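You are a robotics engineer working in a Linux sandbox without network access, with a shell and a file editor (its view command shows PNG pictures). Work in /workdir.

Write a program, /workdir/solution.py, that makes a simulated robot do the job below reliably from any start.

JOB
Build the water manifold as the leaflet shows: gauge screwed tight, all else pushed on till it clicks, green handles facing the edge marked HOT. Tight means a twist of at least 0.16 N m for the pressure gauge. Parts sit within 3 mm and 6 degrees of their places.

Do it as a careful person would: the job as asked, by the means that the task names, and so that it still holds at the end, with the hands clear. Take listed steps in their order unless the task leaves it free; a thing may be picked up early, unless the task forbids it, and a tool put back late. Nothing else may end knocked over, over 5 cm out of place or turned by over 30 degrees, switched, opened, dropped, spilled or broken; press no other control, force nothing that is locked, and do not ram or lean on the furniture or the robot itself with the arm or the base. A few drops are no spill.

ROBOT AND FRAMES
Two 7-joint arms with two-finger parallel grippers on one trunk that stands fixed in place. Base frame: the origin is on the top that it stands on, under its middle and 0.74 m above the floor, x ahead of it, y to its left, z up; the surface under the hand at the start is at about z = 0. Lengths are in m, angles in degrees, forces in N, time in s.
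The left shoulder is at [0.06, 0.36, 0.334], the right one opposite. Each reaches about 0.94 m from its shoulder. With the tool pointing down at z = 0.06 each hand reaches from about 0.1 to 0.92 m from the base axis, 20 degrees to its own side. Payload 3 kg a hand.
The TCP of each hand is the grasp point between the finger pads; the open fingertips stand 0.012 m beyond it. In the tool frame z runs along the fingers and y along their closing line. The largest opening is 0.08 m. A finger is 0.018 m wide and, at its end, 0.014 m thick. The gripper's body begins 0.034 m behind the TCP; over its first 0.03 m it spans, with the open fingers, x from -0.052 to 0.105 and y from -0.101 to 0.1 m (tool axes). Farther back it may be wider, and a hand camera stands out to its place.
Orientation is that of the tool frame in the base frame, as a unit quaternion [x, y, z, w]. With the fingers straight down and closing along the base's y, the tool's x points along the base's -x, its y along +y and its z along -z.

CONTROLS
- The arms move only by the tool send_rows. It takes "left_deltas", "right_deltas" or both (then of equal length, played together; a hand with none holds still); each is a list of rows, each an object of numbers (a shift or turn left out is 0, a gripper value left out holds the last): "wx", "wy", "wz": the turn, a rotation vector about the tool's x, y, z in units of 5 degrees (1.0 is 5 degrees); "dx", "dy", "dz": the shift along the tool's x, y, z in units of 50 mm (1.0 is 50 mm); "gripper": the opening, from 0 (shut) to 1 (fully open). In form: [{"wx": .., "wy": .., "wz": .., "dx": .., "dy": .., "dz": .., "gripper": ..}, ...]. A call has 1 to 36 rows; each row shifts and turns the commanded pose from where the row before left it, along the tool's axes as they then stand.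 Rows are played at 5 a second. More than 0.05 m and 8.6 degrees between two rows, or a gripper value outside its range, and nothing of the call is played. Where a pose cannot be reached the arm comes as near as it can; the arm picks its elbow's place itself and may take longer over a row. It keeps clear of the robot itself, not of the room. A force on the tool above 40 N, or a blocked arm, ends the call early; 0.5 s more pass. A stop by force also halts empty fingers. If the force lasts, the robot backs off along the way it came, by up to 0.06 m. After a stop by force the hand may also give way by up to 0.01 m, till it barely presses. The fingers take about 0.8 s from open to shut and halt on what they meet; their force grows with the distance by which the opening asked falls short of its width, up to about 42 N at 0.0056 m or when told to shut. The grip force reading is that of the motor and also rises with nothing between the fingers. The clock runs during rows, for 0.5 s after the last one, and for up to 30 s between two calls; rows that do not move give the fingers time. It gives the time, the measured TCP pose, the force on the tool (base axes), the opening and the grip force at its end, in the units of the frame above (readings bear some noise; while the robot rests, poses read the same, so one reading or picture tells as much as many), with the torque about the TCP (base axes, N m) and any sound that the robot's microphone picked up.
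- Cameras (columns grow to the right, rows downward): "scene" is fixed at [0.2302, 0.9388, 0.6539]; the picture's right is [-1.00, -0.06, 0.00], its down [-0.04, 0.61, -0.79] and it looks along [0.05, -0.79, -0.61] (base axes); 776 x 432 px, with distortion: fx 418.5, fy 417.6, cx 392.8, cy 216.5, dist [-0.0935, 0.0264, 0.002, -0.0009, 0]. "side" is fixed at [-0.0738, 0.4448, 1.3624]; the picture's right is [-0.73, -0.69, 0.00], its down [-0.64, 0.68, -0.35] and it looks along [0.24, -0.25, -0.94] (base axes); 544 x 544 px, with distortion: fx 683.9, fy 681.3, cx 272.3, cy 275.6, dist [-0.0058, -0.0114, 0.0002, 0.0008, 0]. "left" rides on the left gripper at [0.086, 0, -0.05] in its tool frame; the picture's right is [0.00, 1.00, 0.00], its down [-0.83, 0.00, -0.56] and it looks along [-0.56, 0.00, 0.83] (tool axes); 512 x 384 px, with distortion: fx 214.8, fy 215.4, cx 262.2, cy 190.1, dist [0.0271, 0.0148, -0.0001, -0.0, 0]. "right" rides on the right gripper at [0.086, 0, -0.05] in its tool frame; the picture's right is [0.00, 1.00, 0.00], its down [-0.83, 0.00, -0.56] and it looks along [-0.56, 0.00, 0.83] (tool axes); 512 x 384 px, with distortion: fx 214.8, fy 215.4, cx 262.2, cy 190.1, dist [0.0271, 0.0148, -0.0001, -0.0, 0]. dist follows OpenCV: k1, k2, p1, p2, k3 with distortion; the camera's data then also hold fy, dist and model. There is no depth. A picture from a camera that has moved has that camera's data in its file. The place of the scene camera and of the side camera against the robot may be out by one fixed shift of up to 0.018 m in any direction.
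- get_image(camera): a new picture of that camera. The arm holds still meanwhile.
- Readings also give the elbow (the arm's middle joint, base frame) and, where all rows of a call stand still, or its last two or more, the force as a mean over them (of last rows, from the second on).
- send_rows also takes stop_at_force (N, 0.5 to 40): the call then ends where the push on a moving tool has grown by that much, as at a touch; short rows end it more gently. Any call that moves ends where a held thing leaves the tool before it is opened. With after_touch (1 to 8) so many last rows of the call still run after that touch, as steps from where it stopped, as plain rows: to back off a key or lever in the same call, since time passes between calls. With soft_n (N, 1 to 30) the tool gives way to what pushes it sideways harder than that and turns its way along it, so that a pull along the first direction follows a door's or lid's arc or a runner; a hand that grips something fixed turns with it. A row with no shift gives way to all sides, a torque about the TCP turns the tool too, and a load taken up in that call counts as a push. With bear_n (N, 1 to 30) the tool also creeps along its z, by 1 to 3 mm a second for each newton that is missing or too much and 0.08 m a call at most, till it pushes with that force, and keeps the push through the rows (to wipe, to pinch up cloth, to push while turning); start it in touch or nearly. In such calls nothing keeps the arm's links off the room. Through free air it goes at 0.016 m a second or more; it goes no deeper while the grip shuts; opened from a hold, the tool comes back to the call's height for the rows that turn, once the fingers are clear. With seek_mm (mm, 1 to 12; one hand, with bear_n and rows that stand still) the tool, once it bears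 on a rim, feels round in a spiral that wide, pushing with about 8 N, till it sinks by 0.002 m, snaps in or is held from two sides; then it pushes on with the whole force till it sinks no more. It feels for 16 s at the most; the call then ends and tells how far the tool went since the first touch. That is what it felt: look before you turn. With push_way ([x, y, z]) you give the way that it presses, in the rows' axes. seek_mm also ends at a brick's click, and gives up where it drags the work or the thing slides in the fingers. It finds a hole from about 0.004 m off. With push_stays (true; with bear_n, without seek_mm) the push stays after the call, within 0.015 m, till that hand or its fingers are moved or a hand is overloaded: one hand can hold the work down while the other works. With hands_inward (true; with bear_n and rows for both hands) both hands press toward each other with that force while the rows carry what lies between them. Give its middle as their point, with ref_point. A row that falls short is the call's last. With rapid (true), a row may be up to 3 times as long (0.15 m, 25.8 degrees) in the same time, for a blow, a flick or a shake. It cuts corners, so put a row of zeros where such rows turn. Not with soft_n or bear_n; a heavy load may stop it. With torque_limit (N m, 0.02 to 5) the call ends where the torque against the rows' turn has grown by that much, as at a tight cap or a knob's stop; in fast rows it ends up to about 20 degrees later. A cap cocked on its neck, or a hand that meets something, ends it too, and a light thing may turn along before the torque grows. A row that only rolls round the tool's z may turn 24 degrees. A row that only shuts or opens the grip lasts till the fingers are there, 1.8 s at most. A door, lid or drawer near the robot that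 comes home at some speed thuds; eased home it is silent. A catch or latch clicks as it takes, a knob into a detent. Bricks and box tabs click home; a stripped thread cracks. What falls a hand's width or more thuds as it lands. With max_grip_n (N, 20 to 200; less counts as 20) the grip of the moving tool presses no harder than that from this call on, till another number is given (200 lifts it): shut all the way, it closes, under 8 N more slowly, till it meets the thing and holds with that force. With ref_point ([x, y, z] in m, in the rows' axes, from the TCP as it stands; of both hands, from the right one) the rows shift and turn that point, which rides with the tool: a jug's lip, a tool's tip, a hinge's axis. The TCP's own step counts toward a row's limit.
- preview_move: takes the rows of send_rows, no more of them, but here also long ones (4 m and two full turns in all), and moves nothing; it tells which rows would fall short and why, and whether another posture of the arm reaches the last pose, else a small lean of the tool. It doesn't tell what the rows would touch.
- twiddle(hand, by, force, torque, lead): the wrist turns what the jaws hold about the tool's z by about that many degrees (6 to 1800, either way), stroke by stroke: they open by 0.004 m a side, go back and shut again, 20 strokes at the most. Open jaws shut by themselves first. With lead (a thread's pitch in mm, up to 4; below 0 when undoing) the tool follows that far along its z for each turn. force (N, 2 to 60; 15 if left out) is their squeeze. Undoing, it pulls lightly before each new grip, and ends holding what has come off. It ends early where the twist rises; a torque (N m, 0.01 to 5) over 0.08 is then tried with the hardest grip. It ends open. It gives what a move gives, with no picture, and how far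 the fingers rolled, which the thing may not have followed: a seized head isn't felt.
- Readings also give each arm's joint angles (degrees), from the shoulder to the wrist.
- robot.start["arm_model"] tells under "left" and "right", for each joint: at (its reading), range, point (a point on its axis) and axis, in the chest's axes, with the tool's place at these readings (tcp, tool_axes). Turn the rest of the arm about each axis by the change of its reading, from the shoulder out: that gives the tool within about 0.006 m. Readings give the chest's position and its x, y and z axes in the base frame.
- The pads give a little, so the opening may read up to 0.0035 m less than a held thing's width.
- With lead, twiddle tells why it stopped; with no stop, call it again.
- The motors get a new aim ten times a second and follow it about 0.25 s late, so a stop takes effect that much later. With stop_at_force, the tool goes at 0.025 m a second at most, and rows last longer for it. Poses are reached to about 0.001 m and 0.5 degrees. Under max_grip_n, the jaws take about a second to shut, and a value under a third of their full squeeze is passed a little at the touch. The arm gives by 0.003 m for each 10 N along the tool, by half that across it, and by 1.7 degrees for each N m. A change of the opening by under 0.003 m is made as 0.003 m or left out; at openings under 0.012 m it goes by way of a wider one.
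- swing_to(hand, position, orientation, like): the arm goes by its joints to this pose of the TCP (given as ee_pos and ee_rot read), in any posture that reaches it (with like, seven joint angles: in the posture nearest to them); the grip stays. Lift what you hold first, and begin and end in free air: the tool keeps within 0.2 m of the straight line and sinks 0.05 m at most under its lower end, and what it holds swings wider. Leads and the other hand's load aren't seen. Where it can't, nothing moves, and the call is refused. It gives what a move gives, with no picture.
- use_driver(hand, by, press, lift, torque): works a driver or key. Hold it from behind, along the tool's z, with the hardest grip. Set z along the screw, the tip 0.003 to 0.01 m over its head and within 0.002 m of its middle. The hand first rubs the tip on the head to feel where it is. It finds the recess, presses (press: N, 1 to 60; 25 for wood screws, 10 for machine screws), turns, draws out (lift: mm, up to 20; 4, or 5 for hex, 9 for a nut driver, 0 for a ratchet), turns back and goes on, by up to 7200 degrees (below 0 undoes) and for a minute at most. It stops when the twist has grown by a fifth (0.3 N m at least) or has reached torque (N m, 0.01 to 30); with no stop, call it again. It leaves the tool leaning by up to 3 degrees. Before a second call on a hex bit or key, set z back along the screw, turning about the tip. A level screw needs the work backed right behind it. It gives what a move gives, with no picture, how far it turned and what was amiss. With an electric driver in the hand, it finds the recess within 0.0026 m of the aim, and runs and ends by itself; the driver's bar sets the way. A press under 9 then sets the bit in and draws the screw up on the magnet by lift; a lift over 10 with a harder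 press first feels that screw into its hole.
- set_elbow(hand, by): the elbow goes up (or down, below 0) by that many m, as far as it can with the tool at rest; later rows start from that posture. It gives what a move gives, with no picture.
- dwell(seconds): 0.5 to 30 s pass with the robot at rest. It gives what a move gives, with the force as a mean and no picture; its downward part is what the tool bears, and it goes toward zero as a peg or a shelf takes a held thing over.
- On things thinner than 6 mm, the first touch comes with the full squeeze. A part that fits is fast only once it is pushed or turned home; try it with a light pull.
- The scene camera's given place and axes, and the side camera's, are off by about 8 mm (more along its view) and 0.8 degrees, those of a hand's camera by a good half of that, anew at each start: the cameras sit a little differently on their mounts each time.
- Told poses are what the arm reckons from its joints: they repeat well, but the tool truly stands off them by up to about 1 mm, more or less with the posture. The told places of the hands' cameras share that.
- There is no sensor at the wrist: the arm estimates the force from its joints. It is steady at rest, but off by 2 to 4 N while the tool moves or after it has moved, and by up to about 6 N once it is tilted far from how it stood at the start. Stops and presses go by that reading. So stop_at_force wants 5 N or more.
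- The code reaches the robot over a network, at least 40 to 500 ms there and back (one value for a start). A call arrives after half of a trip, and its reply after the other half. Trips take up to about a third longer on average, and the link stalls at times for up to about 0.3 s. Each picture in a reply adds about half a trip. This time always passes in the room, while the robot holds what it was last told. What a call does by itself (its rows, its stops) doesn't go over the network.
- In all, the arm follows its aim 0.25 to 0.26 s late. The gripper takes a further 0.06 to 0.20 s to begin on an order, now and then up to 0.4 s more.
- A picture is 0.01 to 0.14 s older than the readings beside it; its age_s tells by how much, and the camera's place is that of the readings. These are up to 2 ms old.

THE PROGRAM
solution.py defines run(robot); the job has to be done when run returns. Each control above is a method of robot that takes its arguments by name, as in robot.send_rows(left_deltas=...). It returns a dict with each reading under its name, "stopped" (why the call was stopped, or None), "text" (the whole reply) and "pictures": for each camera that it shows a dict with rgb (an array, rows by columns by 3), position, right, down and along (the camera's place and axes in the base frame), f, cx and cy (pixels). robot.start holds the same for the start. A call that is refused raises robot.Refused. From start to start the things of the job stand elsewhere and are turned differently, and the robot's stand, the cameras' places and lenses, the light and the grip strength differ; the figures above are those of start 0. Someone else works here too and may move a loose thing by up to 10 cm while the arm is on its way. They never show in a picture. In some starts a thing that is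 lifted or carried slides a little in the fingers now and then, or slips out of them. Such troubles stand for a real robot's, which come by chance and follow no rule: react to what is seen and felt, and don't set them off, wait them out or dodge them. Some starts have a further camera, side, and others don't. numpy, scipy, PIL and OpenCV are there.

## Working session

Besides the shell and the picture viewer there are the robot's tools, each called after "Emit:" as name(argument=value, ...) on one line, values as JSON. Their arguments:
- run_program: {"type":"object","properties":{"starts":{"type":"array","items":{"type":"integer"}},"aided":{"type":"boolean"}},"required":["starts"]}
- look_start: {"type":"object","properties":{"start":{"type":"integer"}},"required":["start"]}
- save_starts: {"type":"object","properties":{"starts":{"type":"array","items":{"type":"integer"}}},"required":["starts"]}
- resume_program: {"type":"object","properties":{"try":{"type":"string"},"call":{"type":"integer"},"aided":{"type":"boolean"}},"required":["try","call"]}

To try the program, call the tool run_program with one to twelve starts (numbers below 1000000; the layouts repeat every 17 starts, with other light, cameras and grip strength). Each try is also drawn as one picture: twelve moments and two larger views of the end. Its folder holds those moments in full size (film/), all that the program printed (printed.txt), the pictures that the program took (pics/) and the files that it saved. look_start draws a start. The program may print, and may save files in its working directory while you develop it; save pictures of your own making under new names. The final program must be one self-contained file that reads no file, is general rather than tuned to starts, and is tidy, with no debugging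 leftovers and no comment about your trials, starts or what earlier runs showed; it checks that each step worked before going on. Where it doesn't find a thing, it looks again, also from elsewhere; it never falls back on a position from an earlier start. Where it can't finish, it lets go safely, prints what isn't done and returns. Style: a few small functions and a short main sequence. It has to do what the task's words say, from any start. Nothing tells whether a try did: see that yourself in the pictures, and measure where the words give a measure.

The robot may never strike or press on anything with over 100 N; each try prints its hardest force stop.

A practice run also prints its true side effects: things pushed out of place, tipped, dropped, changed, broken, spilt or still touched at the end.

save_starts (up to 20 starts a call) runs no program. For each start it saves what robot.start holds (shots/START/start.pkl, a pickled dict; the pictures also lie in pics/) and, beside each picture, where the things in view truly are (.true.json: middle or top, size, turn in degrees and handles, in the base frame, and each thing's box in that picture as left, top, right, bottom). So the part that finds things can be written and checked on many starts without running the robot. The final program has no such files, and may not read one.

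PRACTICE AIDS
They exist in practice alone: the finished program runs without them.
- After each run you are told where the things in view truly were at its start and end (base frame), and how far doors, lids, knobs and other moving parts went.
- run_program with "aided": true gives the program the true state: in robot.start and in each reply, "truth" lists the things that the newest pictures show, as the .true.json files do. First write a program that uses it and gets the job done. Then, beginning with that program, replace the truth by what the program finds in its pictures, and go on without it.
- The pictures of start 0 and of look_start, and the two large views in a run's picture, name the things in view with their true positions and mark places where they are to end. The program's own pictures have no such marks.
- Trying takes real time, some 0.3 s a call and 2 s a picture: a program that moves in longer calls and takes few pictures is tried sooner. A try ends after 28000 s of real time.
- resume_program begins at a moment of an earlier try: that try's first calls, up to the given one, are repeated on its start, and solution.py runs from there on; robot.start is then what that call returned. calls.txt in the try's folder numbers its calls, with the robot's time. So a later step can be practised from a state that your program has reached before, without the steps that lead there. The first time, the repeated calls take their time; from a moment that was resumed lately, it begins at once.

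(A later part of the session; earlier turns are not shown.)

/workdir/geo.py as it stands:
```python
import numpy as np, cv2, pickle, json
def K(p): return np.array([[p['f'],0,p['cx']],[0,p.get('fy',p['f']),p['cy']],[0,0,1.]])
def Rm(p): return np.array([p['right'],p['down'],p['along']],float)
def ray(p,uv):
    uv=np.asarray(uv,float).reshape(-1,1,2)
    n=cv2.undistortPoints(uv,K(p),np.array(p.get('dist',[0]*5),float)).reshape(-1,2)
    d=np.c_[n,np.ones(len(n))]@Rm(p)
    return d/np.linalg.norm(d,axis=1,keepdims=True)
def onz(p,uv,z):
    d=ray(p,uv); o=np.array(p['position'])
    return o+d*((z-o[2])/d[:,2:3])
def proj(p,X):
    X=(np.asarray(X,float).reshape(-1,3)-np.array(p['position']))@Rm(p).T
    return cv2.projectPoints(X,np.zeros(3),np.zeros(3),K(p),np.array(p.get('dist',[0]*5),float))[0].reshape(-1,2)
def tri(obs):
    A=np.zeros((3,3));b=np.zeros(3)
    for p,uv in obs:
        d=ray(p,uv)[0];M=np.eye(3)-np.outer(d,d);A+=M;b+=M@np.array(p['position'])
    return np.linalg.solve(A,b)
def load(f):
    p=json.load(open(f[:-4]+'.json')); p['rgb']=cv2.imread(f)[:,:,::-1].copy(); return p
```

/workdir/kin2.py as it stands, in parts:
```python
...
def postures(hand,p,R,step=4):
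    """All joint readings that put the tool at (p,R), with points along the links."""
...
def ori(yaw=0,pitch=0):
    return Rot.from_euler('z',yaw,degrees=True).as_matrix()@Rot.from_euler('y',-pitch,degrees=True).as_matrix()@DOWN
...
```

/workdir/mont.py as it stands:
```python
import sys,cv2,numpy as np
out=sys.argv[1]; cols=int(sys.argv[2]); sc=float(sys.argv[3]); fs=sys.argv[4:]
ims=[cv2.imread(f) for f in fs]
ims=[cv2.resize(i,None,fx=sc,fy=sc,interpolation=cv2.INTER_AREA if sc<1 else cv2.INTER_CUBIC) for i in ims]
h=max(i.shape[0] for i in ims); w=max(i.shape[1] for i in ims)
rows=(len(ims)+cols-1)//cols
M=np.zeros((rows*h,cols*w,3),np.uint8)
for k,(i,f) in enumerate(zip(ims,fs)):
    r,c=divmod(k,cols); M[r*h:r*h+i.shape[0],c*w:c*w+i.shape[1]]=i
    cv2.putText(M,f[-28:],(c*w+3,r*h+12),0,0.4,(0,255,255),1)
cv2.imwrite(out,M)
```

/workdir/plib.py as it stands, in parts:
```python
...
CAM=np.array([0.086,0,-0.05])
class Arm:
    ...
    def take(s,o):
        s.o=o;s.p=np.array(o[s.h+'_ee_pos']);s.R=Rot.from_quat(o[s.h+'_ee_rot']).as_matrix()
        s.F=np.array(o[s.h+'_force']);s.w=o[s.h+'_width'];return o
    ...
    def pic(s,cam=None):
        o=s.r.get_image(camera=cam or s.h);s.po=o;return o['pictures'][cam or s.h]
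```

```bash
cd /workdir; sed -n '/^SHOULDER/,/^    return J\[ok\]/p' kin2.py > kinpart.py; cat >> plib.py <<'E'
def swing(A,p,R,like=None):
    p=np.array(p,float);now=np.array(A.o[A.h+'_joint angles'])
    J,m,d=postures(A.h,p,R,2)
    if like is None:
        c=m.clip(0,20)+60*d['E'][:,2]-0.05*np.abs(J-now).sum(1);like=J[c.argmax()]
    t0=A.o['time_s']
    try:
        o=A.take(A.r.swing_to(hand=A.h,position=p.tolist(),orientation=Rot.from_matrix(R).as_quat().tolist(),like=[float(x) for x in like]))
    except A.r.Refused as e:
        print('REFUSED',p,np.round(like),e);return False
    print(A.h,'swing t',o['time_s'],p.round(3),'err',((A.p-p)*1000).round(1),np.degrees(Rot.from_matrix(A.R@R.T).as_rotvec()).round(2),'like',np.round(like),'dj',(np.array(o[A.h+'_joint angles'])-like).round(),o['stopped'])
    return True
def view(A,target,dist,yaw,pitch):
    R=ori(yaw,pitch);al=R@np.array([-0.56,0,0.83])
    if swing(A,np.array(target)-al*dist-R@CAM,R):return A.pic()
E
cat > p2.py <<'E'
def run(robot):
    np.set_printoptions(suppress=True,linewidth=200)
    L=Arm(robot,'left');A=Arm(robot,'right')
    swing(L,[0.35,0.62,0.3],ori(0))
    for y,yaw,pitch,d in [(.19,0,-25,.22),(.19,0,0,.22),(.19,60,-25,.22),(.19,90,0,.22),(.19,130,-25,.22),(.19,170,-15,.22),(.12,0,-15,.17),(.26,60,0,.17),(.12,-60,-20,.18)]:
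        view(A,[.308,y,.085],d,yaw,pitch)
    print(A.o['text'])
    view(A,[.33,-.195,.05],.2,0,-10)
    view(A,[.365,-.195,.03],.15,-90,5)
    view(A,[.3,-.195,.07],.16,-90,10)
    swing(A,[0.42,-0.1,0.25],ori(0))
    view(L,[.285,.555,.1],.2,0,-25)
    view(L,[.266,.434,.03],.22,0,-30)
    swing(L,[0.42,0.42,0.33],ori(0))
    swing(A,[0.42,0.12,0.33],ori(90,45));A.pic()
    swing(L,[0.42,0.35,0.33],ori(90));A.pic()
E
cat plib.py kinpart.py p2.py > solution.py
```

```text
(no output)
```

Emit:
run_program(starts=[11], aided=true)

```text
start 11: the program ran to its end; ended at 46 s after 34 calls; force stops 0; side effects: none; picture: runs/005_start11/film.png
truly, at the start (base frame, m): copper hammer arrestor middle [0.235, -0.195, 0.053], turned -98.0 degrees; green-handled valve middle [0.092, 0.02, 0.03], turned -95.0 degrees; red pipe stub middle [0.23, 0.58, 0.05], turned -90.0 degrees; brass end stop middle [0.193, 0.449, 0.015], turned -86.0 degrees; green-handled valve middle [0.187, -0.053, 0.03], turned -96.0 degrees; red pipe stub middle [0.285, 0.53, 0.05], turned -90.0 degrees; green-handled valve middle [0.286, -0.044, 0.03], turned -88.0 degrees; red pipe stub middle [0.34, 0.58, 0.05], turned -90.0 degrees; brass end stop middle [0.422, 0.427, 0.015], turned -97.0 degrees; copper hammer arrestor middle [0.3, -0.195, 0.053], turned -98.0 degrees; green-handled valve middle [0.242, -0.108, 0.03], turned -116.0 degrees; blue pipe stub middle [0.23, 0.53, 0.05], turned -90.0 degrees; green-handled valve middle [0.411, -0.066, 0.03], turned -56.0 degrees; blue pipe stub middle [0.285, 0.58, 0.05], turned -90.0 degrees; green-handled valve middle [0.316, -0.115, 0.03], turned -73.0 degrees; blue pipe stub middle [0.34, 0.53, 0.05], turned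 -90.0 degrees
truly, at the end (base frame, m): copper hammer arrestor middle [0.235, -0.195, 0.053], turned -98.0 degrees; green-handled valve middle [0.092, 0.02, 0.03], turned -95.0 degrees; red pipe stub middle [0.23, 0.58, 0.05], turned -90.0 degrees; brass end stop middle [0.193, 0.449, 0.015], turned -86.0 degrees; green-handled valve middle [0.187, -0.053, 0.03], turned -96.0 degrees; red pipe stub middle [0.285, 0.53, 0.05], turned -90.0 degrees; green-handled valve middle [0.286, -0.044, 0.03], turned -88.0 degrees; red pipe stub middle [0.34, 0.58, 0.05], turned -90.0 degrees; brass end stop middle [0.422, 0.427, 0.015], turned -97.0 degrees; copper hammer arrestor middle [0.292, -0.196, 0.054], turned -103.0 degrees; green-handled valve middle [0.242, -0.108, 0.03], turned -116.0 degrees; blue pipe stub middle [0.23, 0.53, 0.05], turned -90.0 degrees; green-handled valve middle [0.411, -0.066, 0.03], turned -56.0 degrees; blue pipe stub middle [0.285, 0.58, 0.05], turned -90.0 degrees; green-handled valve middle [0.316, -0.115, 0.03], turned -73.0 degrees; blue pipe stub middle [0.34, 0.53, 0.05], turned -90.0 degrees
1.  52.] dj [ 2. -0. -2.  0.  1. -0. -0.] None
right swing t 20.2 [0.303 0.252 0.176] err [-0.3  0.7  0.1] [-0.1  -0.06 -0.1 ] like [ 51.  30.  19. 101. -12.  50.  16.] dj [-0.  0.  1. -0. -0.  0.  0.] None
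right swing t 23.1 [0.318 0.103 0.183] err [ 0.2 -0.1  0.1] [-0.22  0.1  -0.18] like [ 42.   8.  17. 136.  31.  30.  92.] dj [ 3. -0. -3. -0.  0.  0.  0.] None
time_s: 23.1
left_ee_pos: [0.3499, 0.6202, 0.3002]
left_ee_rot: [0.0, 1.0, 0.0, -0.001]
left_force: [1.4, -0.5, -1.5]
left_wrist_torque: [0.14, 0.11, 0.1]
left_width: 0.08
left_grip_force: 0.1
left_joint angles: [-40.4, -25.6, -1.5, 149.8, -0.8, 55.9, -41.3]
left_elbow: [0.0107, 0.3209, 0.6548]
right_ee_pos: [0.3182, 0.1025, 0.1836]
right_ee_rot: [0.494, 0.852, 0.085, -0.15]
right_force: [0.0, -1.4, 0.5]
right_wrist_torque: [0.03, -0.19, -0.13]
right_width: 0.08
right_grip_force: 0.0
right_joint angles: [44.6, 7.6, 14.1, 136.0, 31.7, 30.9, 92.1]
right_elbow: [0.1321, -0.261, 0.6371]
chest position: [-0.0001, -0.0001, 0.334]
chest axes: [[1.0, -0.0001, 0.0], [0.0001, 1.0, 0.0], [0.0, 0.0, 1.0]]
right swing t 25.9 [ 0.325 -0.195  0.169] err [-0.1 -0.5 -0.5] [ 0.09 -0.02 -0.24] like [ 19. -20.  12. 165.  13.  43.  20.] dj [ 0. -0. -0.  0.  0. -0.  0.] None
right swing t 29.2 [ 0.365 -0.19   0.104] err [-0.1 -0.2 -0.4] [-0.02 -0.   -0.08] like [-50. -21.  91. 161.  40.  27.  94.] dj [-0.  0.  0. -0. -0. -0.  0.] None
right swing t 31.4 [ 0.3   -0.177  0.151] err [ 0.2 -0.2 -0. ] [ 0.1  -0.02 -0.24] like [-14. -36.  67. 167.  39.  44. 104.] dj [ 1.  1. -1.  0. -1. -0.  1.] None
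right swing t 34.4 [ 0.42 -0.1   0.25] err [ 0.  -0.5 -0.1] [0.11 0.11 0.34] like [-16. -18.  52. 144.  18.  49.  22.] dj [ 3.  1. -3.  0. -1. -0.  1.] None
left swing t 35.6 [0.31  0.555 0.216] err [-0.5 -0.6 -0.2] [ 0.11 -0.04 -0.02] like [-35. -17.   4. 154. -13.  66. -24.] dj [ 1. -0. -1.  0. -0. -0.  0.] None
left swing t 37.1 [0.3   0.434 0.163] err [-0.1 -0.3 -0.3] [ 0.11  0.02 -0.03] like [-21. -16.   8. 162.  -5.  63. -10.] dj [ 1.  0. -1.  0. -0. -0.  0.] None
left swing t 38.8 [0.42 0.42 0.33] err [0.1 0.3 0.3] [ 0.    0.   -0.11] like [-19. -33.   9. 151.   5.  62. -14.] dj [ 0. -0. -0.  0. -0.  0.  0.] None
right swing t 42.4 [0.42 0.12 0.33] err [ 0.2 -0.2  0. ] [-0.1  -0.18  0.01] like [-23.  -2.  73. 129.  66.  31. -92.] dj [ 9.  1. -9.  0. -1. -0.  0.] None
left swing t 45.9 [0.42 0.35 0.33] err [ 0.1 -0.6 -0.2] [ 0.16 -0.   -0.08] like [-10. -34.  10. 151.   7.  63.  86.] dj [-0.  0.  0.  0.  0. -0.  0.] None
```

```bash
cd /workdir; F=($(ls runs/005_start11/pics/*.png | grep -v 000_)); echo ${F[@]##*/}; python3 mont.py v/a.png 3 1.25 ${F[9]} ${F[10]} ${F[12]} ${F[13]} ${F[14]} ${F[15]}
```

```text
003_right.png 006_right.png 008_right.png 010_right.png 014_right.png 017_right.png 019_right.png 021_right.png 024_right.png 027_right.png 029_right.png 033_left.png 035_left.png 039_right.png 041_right.png
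```

View /workdir/v/a.png

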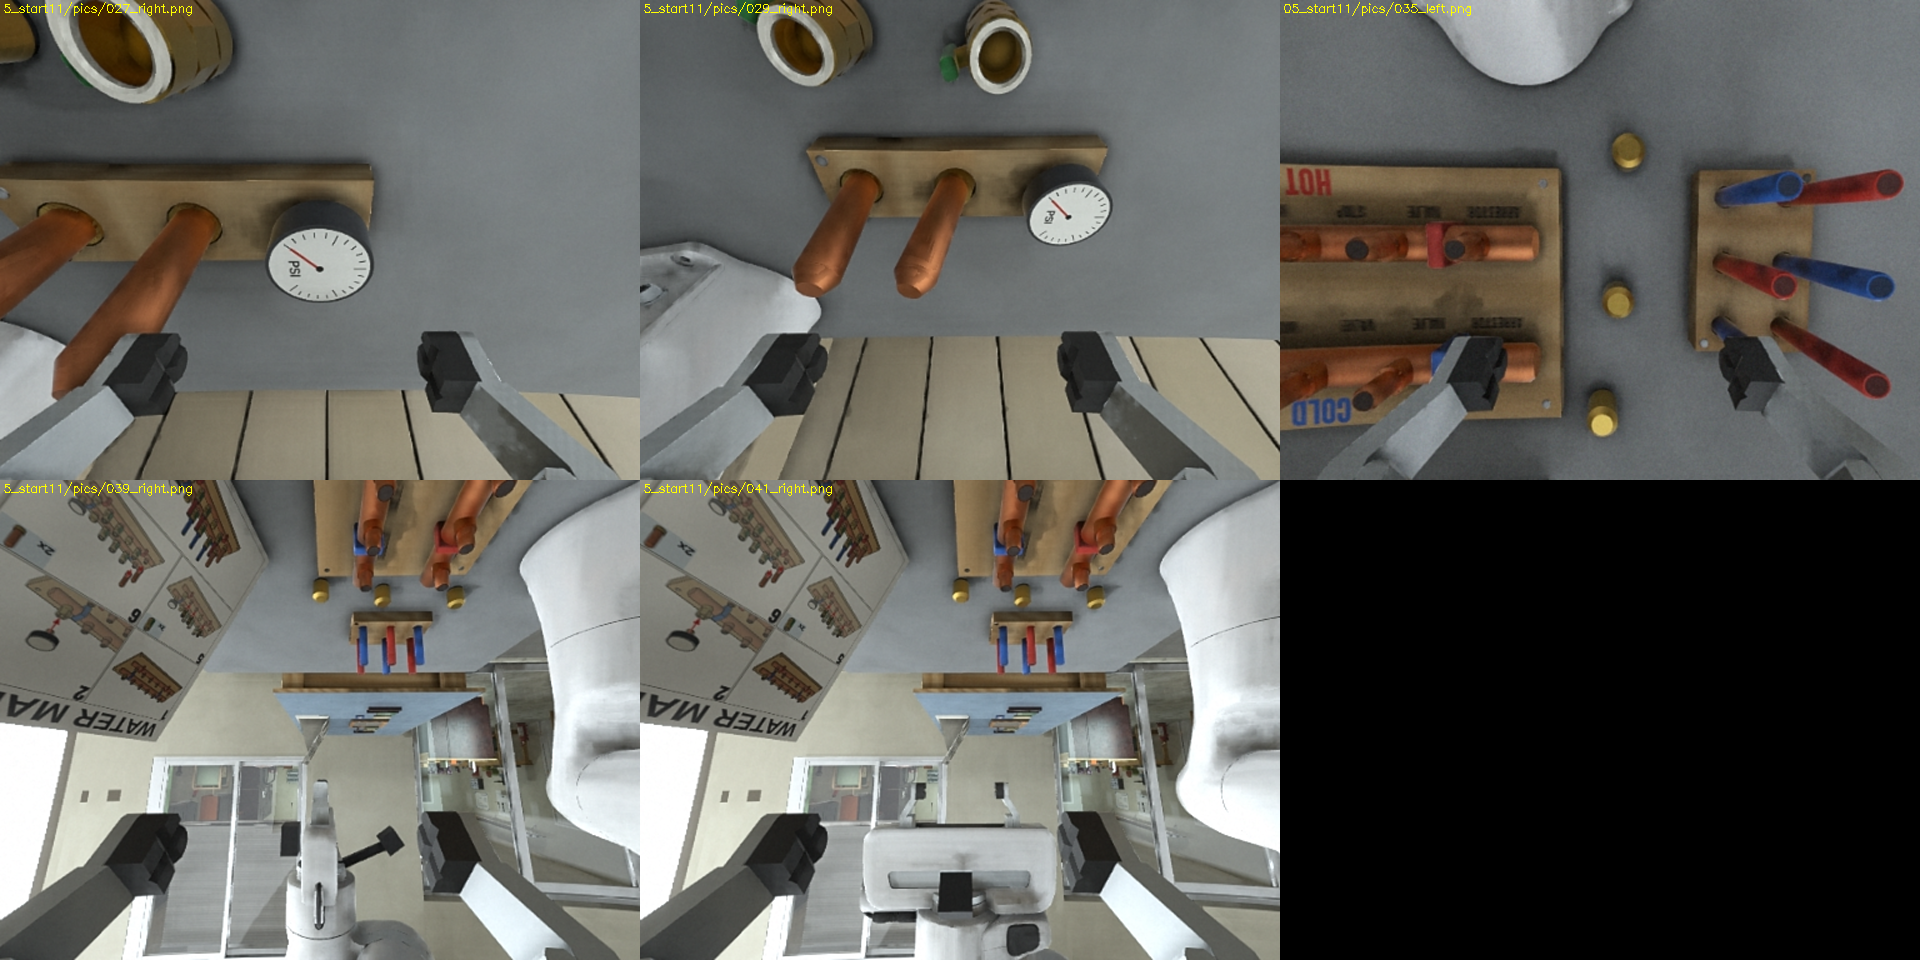

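```bash
cd /workdir; F=($(ls runs/005_start11/pics/*.png | grep -v 000_)); python3 mont.py v/a.png 3 1.1 ${F[0]} ${F[1]} ${F[2]} ${F[3]} ${F[5]} ${F[6]}
```

```text
(no output)
```

View /workdir/v/a.png

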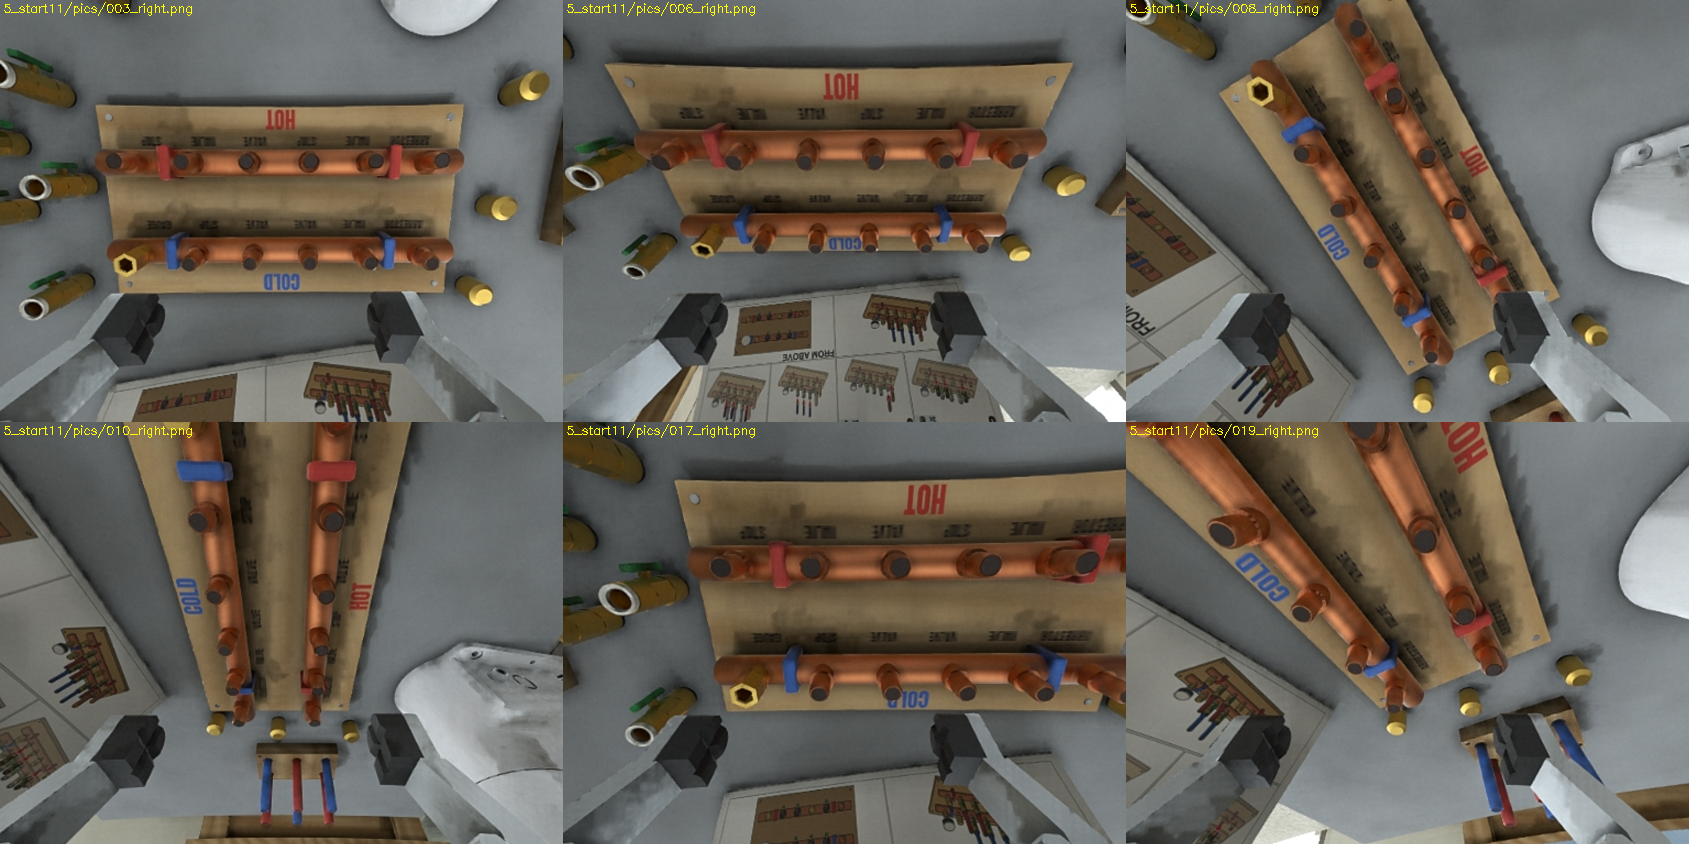

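```bash
cd /workdir; cat > ba.py <<'E'
from geo import *
import glob,sys
from scipy.optimize import least_squares
from scipy.spatial.transform import Rotation as Rot
from scipy import ndimage as ni
np.set_printoptions(precision=2,suppress=True,linewidth=200)
def flat(p,c,half,res):
    g=np.arange(-half,half+res/2,res);X,Y=np.meshgrid(g,g,indexing='ij')
    m=proj(p,np.stack([c[0]+X,c[1]+Y,c[2]+0*X],-1)).reshape(*X.shape,2).astype(np.float32)
    return cv2.remap(p['rgb'].astype(np.float32),m[...,0],m[...,1],cv2.INTER_CUBIC),g
def ringk(r,res,w=0.0005):
    g=np.arange(-int((r+3*w)/res),int((r+3*w)/res)+1)*res;d=np.hypot(*np.meshgrid(g,g))
    k=(d-r)*np.exp(-.5*((d-r)/w)**2);k[k>0]/=k[k>0].sum();k[k<0]/=-k[k<0].sum();return k.astype(np.float32)
def disc(p,c,r=0.0064,search=0.008):
    res=0.0002;im,g=flat(p,c,search+r+0.002,res)
    ch=im[...,0]
    s=cv2.filter2D(ch,-1,ringk(r,res));n=int((r+.002)/res);s=s[n:-n,n:-n];g=g[n:-n]
    i,j=np.unravel_index(s.argmax(),s.shape)
    return np.array([c[0]+g[i],c[1]+g[j],c[2]]),s.max()
def corr(p,e):
    q=dict(p);R=Rm(p);q['position']=np.array(p['position'])+e[:3]@R
    R2=Rot.from_rotvec(e[3:6]).as_matrix()@R;q['right'],q['down'],q['along']=R2;return q
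if __name__=='__main__':
    fs=[f for f in sorted(glob.glob('runs/005_start11/pics/*right.png')) if '000_' not in f][:9]
    P=[load(f) for f in fs]
    X0=np.array([(x,0.048+0.058*k,0.085) for x in (0.26,0.356) for k in range(6)]);X0=np.delete(X0,6,0)
    e=np.zeros(6);X=X0.copy()
    for it in range(3):
        obs=[]
        for a,p in enumerate(P):
            q=corr(p,e)
            for b,x in enumerate(X):
                uv=proj(q,x)[0]
                if not(15<uv[0]<497 and 15<uv[1]<255):continue
                c,s=disc(q,x,search=0.009 if it==0 else 0.002)
                if s>15:obs.append((a,b,proj(q,c)[0]))
        def res(v):
            Q=[corr(p,v[:6]) for p in P];XX=v[6:].reshape(-1,3)
            return np.concatenate([proj(Q[a],XX[b])[0]-uv for a,b,uv in obs])
        r=least_squares(res,np.r_[e,X.ravel()],loss='soft_l1',f_scale=0.5,x_scale=1e-3);e=r.x[:6];X=r.x[6:].reshape(-1,3)
        print(len(obs),np.abs(r.fun).mean(),e[:3]*1e3,np.degrees(e[3:]))
    print(X*1e3)
    rr=r.fun.reshape(-1,2);A=np.array([o[0] for o in obs])
    for a in range(len(P)):print(a,(A==a).sum(),rr[A==a].mean(0),rr[A==a].std(0))
    for r in (.0058,.006,.0062,.0064,.0066,.0068):print(r,np.mean([disc(corr(P[6],e),x,r,0.002)[1] for x in X[:4]]))
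    cv2.imwrite('v/a.png',np.vstack([np.hstack([flat(corr(P[a],e),x,0.015,0.0002)[0] for x in list(X[[0,1,2,6,7]])+[[X[6,0],X[0,1],X[0,2]]]]) for a in (0,6,8)])[:,:,::-1].clip(0,255))
    q=corr(P[1],e)
    print(onz(corr(P[0],e),np.array([(33,187),(33,309)])/1.1,0.06)*1e3)
E
python3 ba.py
```

```text
27 1.9125845449397745 [-1.42 -4.09  7.07] [ 0.38 -1.84  0.89]
17 0.1276270188568723 [-0.72 -0.26 -7.58] [ 1.   -2.06  2.62]
18 0.15058410542125797 [  0.56   2.23 -12.56] [ 0.88 -2.01  3.92]
[[ 269.82   27.26   80.98]
 [ 125.7   258.13  305.  ]
 [ 332.4   168.51  216.19]
 [ 254.56  220.29   82.74]
 [ 251.99  212.59  162.79]
 [ 258.43  330.43  103.35]
 [ 365.73  104.11   96.52]
 [ 344.21  194.79  -88.8 ]
 [ 353.94  221.43  101.11]
 [ 348.35  278.79  102.51]
 [ 477.3   567.34 -219.07]]
0 2 [-0.04 -0.02] [0.04 0.02]
1 2 [0.07 0.34] [0.19 0.37]
2 0 [nan nan] [nan nan]
3 0 [nan nan] [nan nan]
4 4 [-0.07  0.06] [0.21 0.07]
5 4 [ 0.03 -0.1 ] [0.26 0.12]
6 1 [-0.04 -0.26] [0. 0.]
7 5 [0.02 0.06] [0.1 0.3]
8 0 [nan nan] [nan nan]
0.0058 1.7338728
0.006 1.3765794
0.0062 1.353205
0.0064 1.0133748
0.0066 0.84748185
0.0068 0.8489137
[[315.26 -59.91  60.  ]
 [449.94 -71.46  60.  ]]/workdir/ba.py:44: RuntimeWarning: Mean of empty slice.
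  for a in range(len(P)):print(a,(A==a).sum(),rr[A==a].mean(0),rr[A==a].std(0))
numpy/_core/_methods.py:136: RuntimeWarning: invalid value encountered in divide
  ret = um.true_divide(
numpy/_core/_methods.py:222: RuntimeWarning: Degrees of freedom <= 0 for slice
  ret = _var(a, axis=axis, dtype=dtype, out=out, ddof=ddof,
numpy/_core/_methods.py:180: RuntimeWarning: invalid value encountered in divide
  arrmean = um.true_divide(arrmean, div, out=arrmean,
numpy/_core/_methods.py:211: RuntimeWarning: invalid value encountered in divide
  ret = um.true_divide(
[ WARN:0@6.469] global loadsave.cpp:1063 imwrite_ Unsupported depth image for selected encoder is fallbacked to CV_8U.
```

View /workdir/v/a.png

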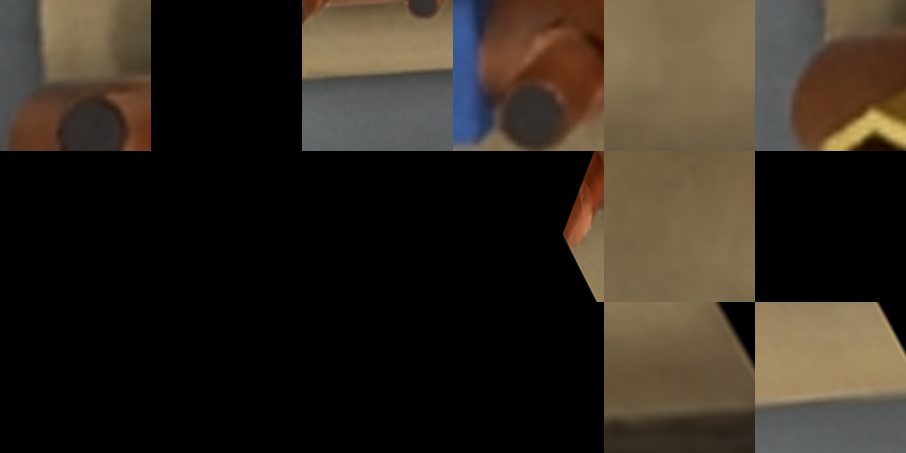

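```bash
cd /workdir; python3 -W ignore -c "
from ba import *
fs=[f for f in sorted(glob.glob('runs/005_start11/pics/*right.png')) if '000_' not in f][:9]
P=[load(f) for f in fs]
X0=np.array([(x,0.048+0.058*k,0.085) for x in (0.26,0.356) for k in range(6)])
for a in range(9):
    print(a,[(*((c-x)[:2]*1e3).round().astype(int).tolist(),int(s)) for x in X0 for c,s in [disc(P[a],x,search=0.012)]])
cv2.imwrite('v/a.png',np.vstack([np.hstack([flat(P[a],x,0.02,0.0003)[0] for x in X0]) for a in (0,2,4,6)])[:,:,::-1].clip(0,255).astype('u1'))
"
```

```text
0 [(-10, -4, 8), (7, -12, 11), (5, -12, 16), (5, -11, 23), (6, -11, 33), (5, -11, 30), (8, -12, 29), (8, -12, 21), (7, -12, 27), (7, -12, 25), (6, -10, 30), (7, -10, 35)]
1 [(4, -12, 19), (4, -12, 17), (4, -12, 18), (3, -12, 22), (2, -12, 25), (2, -11, 36), (4, -12, 38), (4, -12, 18), (4, -12, 18), (4, -12, 21), (-12, 3, 30), (4, -11, 26)]
2 [(-1, -4, 9), (0, 10, 10), (0, -4, 12), (-1, 7, 11), (12, -6, 11), (-1, -12, 14), (3, -2, 17), (1, 5, 8), (6, -5, 10), (12, -8, 11), (9, 6, 12), (12, -6, 7)]
3 [(-12, -8, 17), (8, -9, 9), (4, 11, 12), (3, 4, 10), (3, 3, 7), (12, -5, 6), (12, -8, 23), (-12, 4, 10), (-12, 4, 7), (-12, -7, 6), (0, -12, 9), (12, -3, 5)]
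4 [(11, 4, 34), (11, 4, 22), (10, 5, 25), (10, 6, 27), (9, 6, 28), (10, 8, 39), (12, 5, 84), (12, 4, 25), (12, 5, 24), (11, 6, 22), (11, 6, 16), (11, 8, 20)]
5 [(5, -12, 10), (5, -12, 18), (4, -12, 31), (4, -11, 35), (3, -10, 41), (-12, -12, 0), (6, -12, 45), (6, -12, 37), (6, -12, 25), (6, -11, 40), (5, -9, 39), (5, -9, 18)]
6 [(-12, -12, 0), (-12, -12, 0), (1, -12, 13), (12, -12, 34), (12, -12, 28), (12, -11, 29), (-12, -12, 0), (12, -4, 21), (5, 6, 16), (12, -11, 15), (3, -2, 25), (8, -7, 14)]
7 [(-2, -8, 26), (-2, -7, 27), (-3, -6, 18), (-3, -5, 38), (-12, -12, 0), (-12, -12, 0), (0, -8, 90), (0, -7, 32), (-1, -5, 36), (-1, -5, 38), (-1, -4, 34), (-12, -12, 0)]
8 [(-12, -12, 0), (-12, -12, 0), (-12, -12, 0), (-12, -12, 0), (-12, -12, 0), (-12, -12, 0), (-12, -12, 0), (-12, -12, 0), (-12, -12, 0), (-12, -12, 0), (-12, -12, 0), (-12, -12, 0)]
```

View /workdir/v/a.png

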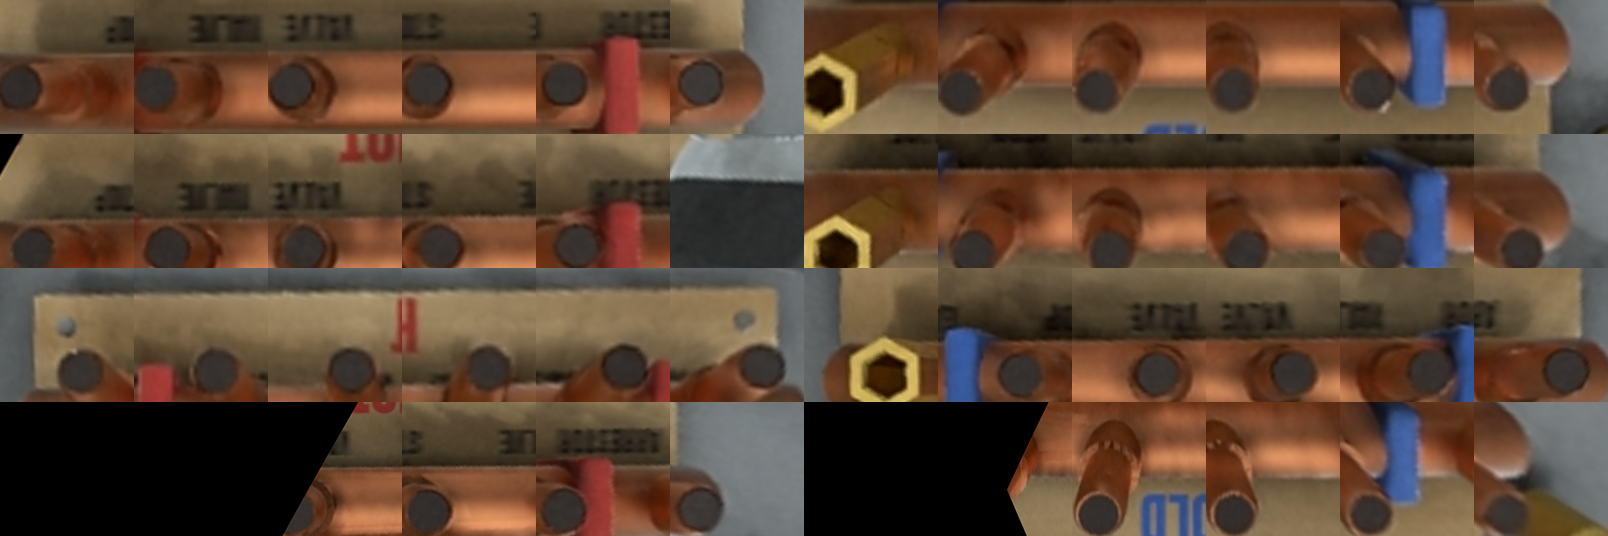

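```bash
cd /workdir; sed -i 's/search=0.009 if it==0/search=0.02 if it==0/; s/ch=im\[...,0\]/ch=im[...,0]-0.7*im[...,2]/; s/\[:9\]/[:8]/; s/(0,6,8)/(0,5,7)/; s/corr(P\[6\],e),x,r/corr(P[5],e),x,r/;s/clip(0,255))/clip(0,255).astype("u1"))/' ba.py; python3 -W ignore ba.py; grep -i refus runs/005_start11/printed.txt
```

```text
68 1.3469396769939659 [9.01 0.55 9.15] [-0.17  0.02 -0.28]
63 0.177781435497072 [8.99 0.76 8.49] [-0.19  0.01 -0.29]
63 0.17705419039287826 [9.06 0.81 8.54] [-0.21  0.02 -0.3 ]
[[267.19  45.05  79.56]
 [267.17 102.45  79.23]
 [267.26 160.62  79.5 ]
 [267.14 218.9   78.95]
 [267.08 276.61  79.68]
 [267.16 335.09  79.05]
 [363.31 102.73  79.35]
 [363.36 160.92  79.17]
 [363.35 218.71  79.36]
 [374.01 305.45  51.12]
 [363.44 335.14  79.37]]
0 11 [-0.02 -0.04] [0.21 0.18]
1 7 [0.14 0.01] [0.32 0.16]
2 8 [0.07 0.  ] [0.14 0.16]
3 6 [-0.17 -0.1 ] [0.43 0.09]
4 11 [0.1  0.04] [0.29 0.11]
5 7 [-0.04  0.17] [0.21 0.14]
6 6 [0.01 0.11] [0.16 0.17]
7 7 [-0.09 -0.18] [0.14 0.15]
0.0058 23.532864
0.006 25.142193
0.0062 26.240553
0.0064 26.57867
0.0066 25.867556
0.0068 24.380245
[[291.49 -43.49  60.  ]
 [415.32 -61.93  60.  ]]
REFUSED [0.29365007 0.20710158 0.22089781] [ 65.  26.  10.  98. -26.  73. -44.] it found no way there; nothing moved
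```

```bash
cd /workdir; cat > p3.py <<'E'
def prev(A,name,way):
    rows=A.rows(way,step=0.05,turn=8)
    if len(rows)>36: rows=A.rows(way,step=0.12,turn=20)
    try:o=A.r.preview_move(**{A.h+'_deltas':rows});print('#',A.h,name,len(rows),'|',o['text'][:600])
    except A.r.Refused as e:print('#',name,'REF',e)
def run(robot):
    np.set_printoptions(suppress=True,linewidth=200)
    L=Arm(robot,'left');A=Arm(robot,'right')
    swing(L,[0.25,0.75,0.35],ori(45))
    swing(A,[0.3,0.1,0.25],ori(0))
    prev(A,'hot1',[([.267,.335,.25],ori(0)),([.267,.335,.15],ori(0))])
    prev(A,'hot1 90',[([.267,.335,.25],ori(90)),([.267,.335,.15],ori(90))])
    for yaw,pit in [(0,0),(90,0),(180,0),(180,15),(0,-15),(0,-30),(180,30),(90,20)]:
        prev(A,f'stop {yaw} {pit}',[([.3,.3,.2],ori(yaw,pit)),([.17,.35,.02],ori(yaw,pit))])
    for yaw,pit in [(180,0),(180,20),(180,35),(0,-30),(0,-45)]:
        prev(A,f'valve {yaw} {pit}',[([.2,.02,.2],ori(yaw,pit)),([.092,.02,.05],ori(yaw,pit))])
    for x in (.16,.15,.14,.13,.12,.11,.10):
        o=A.r.preview_move(right_deltas=A.rows([([.2,.0,.2],ori(180)),([x,0,.05],ori(180))],0.2,60));print(x,o['text'][:200])
E
cat plib.py kinpart.py p3.py > solution.py
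```

```text
(no output)
```

Emit:
run_program(starts=[11], aided=true)

```text
start 11: the program ran to its end; ended at 8 s after 24 calls; force stops 0; side effects: none; picture: runs/006_start11/film.png
truly, at the start (base frame, m): copper hammer arrestor middle [0.235, -0.195, 0.053], turned -98.0 degrees; green-handled valve middle [0.092, 0.02, 0.03], turned -95.0 degrees; red pipe stub middle [0.23, 0.58, 0.05], turned -90.0 degrees; brass end stop middle [0.193, 0.449, 0.015], turned -86.0 degrees; green-handled valve middle [0.187, -0.053, 0.03], turned -96.0 degrees; red pipe stub middle [0.285, 0.53, 0.05], turned -90.0 degrees; green-handled valve middle [0.286, -0.044, 0.03], turned -88.0 degrees; red pipe stub middle [0.34, 0.58, 0.05], turned -90.0 degrees; brass end stop middle [0.422, 0.427, 0.015], turned -97.0 degrees; copper hammer arrestor middle [0.3, -0.195, 0.053], turned -98.0 degrees; green-handled valve middle [0.242, -0.108, 0.03], turned -116.0 degrees; blue pipe stub middle [0.23, 0.53, 0.05], turned -90.0 degrees; green-handled valve middle [0.411, -0.066, 0.03], turned -56.0 degrees; blue pipe stub middle [0.285, 0.58, 0.05], turned -90.0 degrees; green-handled valve middle [0.316, -0.115, 0.03], turned -73.0 degrees; blue pipe stub middle [0.34, 0.53, 0.05], turned -90.0 degrees
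truly, at the end (base frame, m): copper hammer arrestor middle [0.235, -0.195, 0.053], turned -98.0 degrees; green-handled valve middle [0.092, 0.02, 0.03], turned -95.0 degrees; red pipe stub middle [0.23, 0.58, 0.05], turned -90.0 degrees; brass end stop middle [0.193, 0.449, 0.015], turned -86.0 degrees; green-handled valve middle [0.187, -0.053, 0.03], turned -96.0 degrees; red pipe stub middle [0.285, 0.53, 0.05], turned -90.0 degrees; green-handled valve middle [0.286, -0.044, 0.03], turned -88.0 degrees; red pipe stub middle [0.34, 0.58, 0.05], turned -90.0 degrees; brass end stop middle [0.422, 0.427, 0.015], turned -97.0 degrees; copper hammer arrestor middle [0.3, -0.195, 0.053], turned -98.0 degrees; green-handled valve middle [0.242, -0.108, 0.03], turned -116.0 degrees; blue pipe stub middle [0.23, 0.53, 0.05], turned -90.0 degrees; green-handled valve middle [0.411, -0.066, 0.03], turned -56.0 degrees; blue pipe stub middle [0.285, 0.58, 0.05], turned -90.0 degrees; green-handled valve middle [0.316, -0.115, 0.03], turned -73.0 degrees; blue pipe stub middle [0.34, 0.53, 0.05], turned -90.0 degrees
rm; short by 0.034 m and 0.0 degrees; no clear posture reaches the last pose from here; it does with the tool turned by [11.0, 11.0, 0.0] degrees about the base axes)
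# right hot1 90 14 | right hand would fall short: row 8, 9, 10, 11, 12 (row 8: the arm would meet the other arm; short by 0.02 m and 8.0 degrees; no clear posture reaches the last pose from here; it does with the tool turned by [0.0, 15.0, 0.0] degrees about the base axes)
# right stop 0 0 10 | right hand would fall short: row 7, 8, 9, 10 (row 7: the arm would meet the other arm; short by 0.011 m and 0.0 degrees; no clear posture reaches the last pose from here)
# right stop 90 0 17 | right hand would fall short: row 14, 15, 16, 17 (row 14: the arm would meet the other arm; short by 0.011 m and 0.0 degrees; no clear posture reaches the last pose from here)
# right stop 180 0 28 | right hand would fall short: row 26, 27, 28 (row 26: the arm would meet the other arm; short by 0.045 m and 0.0 degrees; no clear posture reaches the last pose from here)
# right stop 180 15 28 | right hand would fall short: row 27, 28 (row 27: the arm would meet the robot's body; short by 0.009 m and 0.0 degrees; no clear posture reaches the last pose from here)
# right stop 0 -15 10 | right hand would fall short: row 9, 10 (row 9: the arm would meet the robot's body; short by 0.033 m and 0.0 degrees; no clear posture reaches the last pose from here)
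# right stop 0 -30 10 | right hand would fall short: row 9, 10 (row 9: the arm would meet the robot's body; short by 0.011 m and 0.0 degrees; no clear posture reaches the last pose from here)
# right stop 180 30 28 | right hand would fall short: row 28 (row 28: the arm would meet the robot's body; short by 0.027 m and 0.0 degrees; no clear posture reaches the last pose from here; it does with the tool turned by [18.0, 21.0, -11.0] degrees about the base axes)
# right stop 90 20 17 | right hand would fall short: row 15, 16, 17 (row 15: the arm would meet the robot's body; short by 0.035 m and 0.0 degrees; no clear posture reaches the last pose from here)
# right valve 180 0 27 | every row is in reach
# right valve 180 20 27 | every row is in reach
# right valve 180 35 27 | every row is in reach
# right valve 0 -30 8 | every row is in reach
# right valve 0 -45 10 | every row is in reach
0.16 every row is in reach
0.15 every row is in reach
0.14 every row is in reach
0.13 every row is in reach
0.12 every row is in reach
0.11 every row is in reach
0.1 every row is in reach
```

```bash
cd /workdir; cat $(ls -d runs/* | tail -1)/printed.txt | cut -c1-520 | head -20
```

```text
left swing t 2.4 [0.25 0.75 0.35] err [-0.2  0.1  0.1] [-0.12 -0.3   0.03] like [-61. -21.  -3. 138.  -1.  63. -18.] dj [-1. -0.  1.  0.  1. -0. -0.] None
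right swing t 4.8 [0.3  0.1  0.25] err [0.  0.3 0.1] [ 0.   -0.11  0.  ] like [  4.   2.  58. 130.  -2.  49.  64.] dj [ 11.  -0. -11.  -0.   1.  -0.  -0.] None
# right hot1 7 | right hand would fall short: row 4, 5 (row 4: the arm would meet the other arm; short by 0.034 m and 0.0 degrees; no clear posture reaches the last pose from here; it does with the tool turned by [11.0, 11.0, 0.0] degrees about the base axes)
# right hot1 90 14 | right hand would fall short: row 8, 9, 10, 11, 12 (row 8: the arm would meet the other arm; short by 0.02 m and 8.0 degrees; no clear posture reaches the last pose from here; it does with the tool turned by [0.0, 15.0, 0.0] degrees about the base axes)
# right stop 0 0 10 | right hand would fall short: row 7, 8, 9, 10 (row 7: the arm would meet the other arm; short by 0.011 m and 0.0 degrees; no clear posture reaches the last pose from here)
# right stop 90 0 17 | right hand would fall short: row 14, 15, 16, 17 (row 14: the arm would meet the other arm; short by 0.011 m and 0.0 degrees; no clear posture reaches the last pose from here)
# right stop 180 0 28 | right hand would fall short: row 26, 27, 28 (row 26: the arm would meet the other arm; short by 0.045 m and 0.0 degrees; no clear posture reaches the last pose from here)
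# right stop 180 15 28 | right hand would fall short: row 27, 28 (row 27: the arm would meet the robot's body; short by 0.009 m and 0.0 degrees; no clear posture reaches the last pose from here)
# right stop 0 -15 10 | right hand would fall short: row 9, 10 (row 9: the arm would meet the robot's body; short by 0.033 m and 0.0 degrees; no clear posture reaches the last pose from here)
# right stop 0 -30 10 | right hand would fall short: row 9, 10 (row 9: the arm would meet the robot's body; short by 0.011 m and 0.0 degrees; no clear posture reaches the last pose from here)
# right stop 180 30 28 | right hand would fall short: row 28 (row 28: the arm would meet the robot's body; short by 0.027 m and 0.0 degrees; no clear posture reaches the last pose from here; it does with the tool turned by [18.0, 21.0, -11.0] degrees about the base axes)
# right stop 90 20 17 | right hand would fall short: row 15, 16, 17 (row 15: the arm would meet the robot's body; short by 0.035 m and 0.0 degrees; no clear posture reaches the last pose from here)
# right valve 180 0 27 | every row is in reach
# right valve 180 20 27 | every row is in reach
# right valve 180 35 27 | every row is in reach
# right valve 0 -30 8 | every row is in reach
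# right valve 0 -45 10 | every row is in reach
0.16 every row is in reach
0.15 every row is in reach
0.14 every row is in reach
```

```bash
cd /workdir; cat > ov.py <<'E'
from ba import *
def circle(c,r,ax=2,n=40):
    t=np.linspace(0,2*np.pi,n);o=np.zeros((n,3));o[:,(ax+1)%3]=r*np.cos(t);o[:,(ax+2)%3]=r*np.sin(t);return o+c
def box(c,h,R=np.eye(3)):
    L=[]
    for a in range(3):
        for s in(-1,1):
            for t in(-1,1):
                o=np.zeros((12,3));o[:,a]=np.linspace(-1,1,12);o[:,(a+1)%3]=s;o[:,(a+2)%3]=t;L.append((o*h)@R.T+c)
    return L
def draw(p,L,sc=3,crop=None,col=(0,255,0)):
    im=cv2.resize(p['rgb'][:,:,::-1],None,fx=sc,fy=sc,interpolation=cv2.INTER_CUBIC)
    for l in L:
        if ((l-p['position'])@np.array(p['along'])).min()<0.02:continue
        u=(proj(p,l)+.5)*sc-.5
        if np.abs(u).max()<5000:cv2.polylines(im,[(u*16).astype(np.int32)],False,col,1,cv2.LINE_AA,4)
    if crop:im=im[crop[1]*sc:crop[3]*sc,crop[0]*sc:crop[2]*sc]
    return im
if __name__=='__main__':
    e=np.r_[np.array([9.06,0.81,8.54])/1e3,np.radians([-0.21,0.02,-0.3])]
    G=lambda n:corr(load(f'runs/005_start11/pics/{n:03d}_right.png'),e)
    L=box(np.array([.315,.19,.009]),np.array([.11,.2,.009]))
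    for x in(.267,.363):
        for y in(.015,.365):L.append(circle(np.array([x,y,.04]),.014,1))
        for y in(.081,.309):L+=box(np.array([x,y,.038]),np.array([.018,.005,.02]))
        for k in range(6):L+=[circle(np.array([x,.045+.058*k,.079]),.008),circle(np.array([x,.045+.058*k,.055]),.0105)]
    L+=[circle(np.array([.06,.36,0]),.0716),circle(np.array([.06,.36,0.14]),.055)]
    L2=box(np.array([.305,-.195,.01]),np.array([.1,.024,.01]))+[circle(np.array([.365,-.195,.04]),.025),circle(np.array([.365,-.195,.022]),.025)]
    for x in(.235,.3):L2+=[circle(np.array([x,-.195,z]),r) for z,r in((.106,.005),(.098,.011),(.02,.0135))]
    for x,y in[(.316,-.115),(.242,-.108),(.411,-.066)]:L2+=[circle(np.array([x,y,z]),r) for z,r in((.06,.0125),(0.06,.008),(0,.0135))]
    a=draw(G(10),L,3,(100,0,420,280));b=draw(G(6),L,3,(200,30,520-8,310))
    c=draw(G(24),L2,3,(100,0,420,280));d=draw(G(27),L2,3,(20,0,332,280))
    cv2.imwrite('v/a.png',np.vstack([np.hstack([a,b]),np.hstack([c,d])]))
E
python3 -W ignore ov.py
```

```text
(no output)
```

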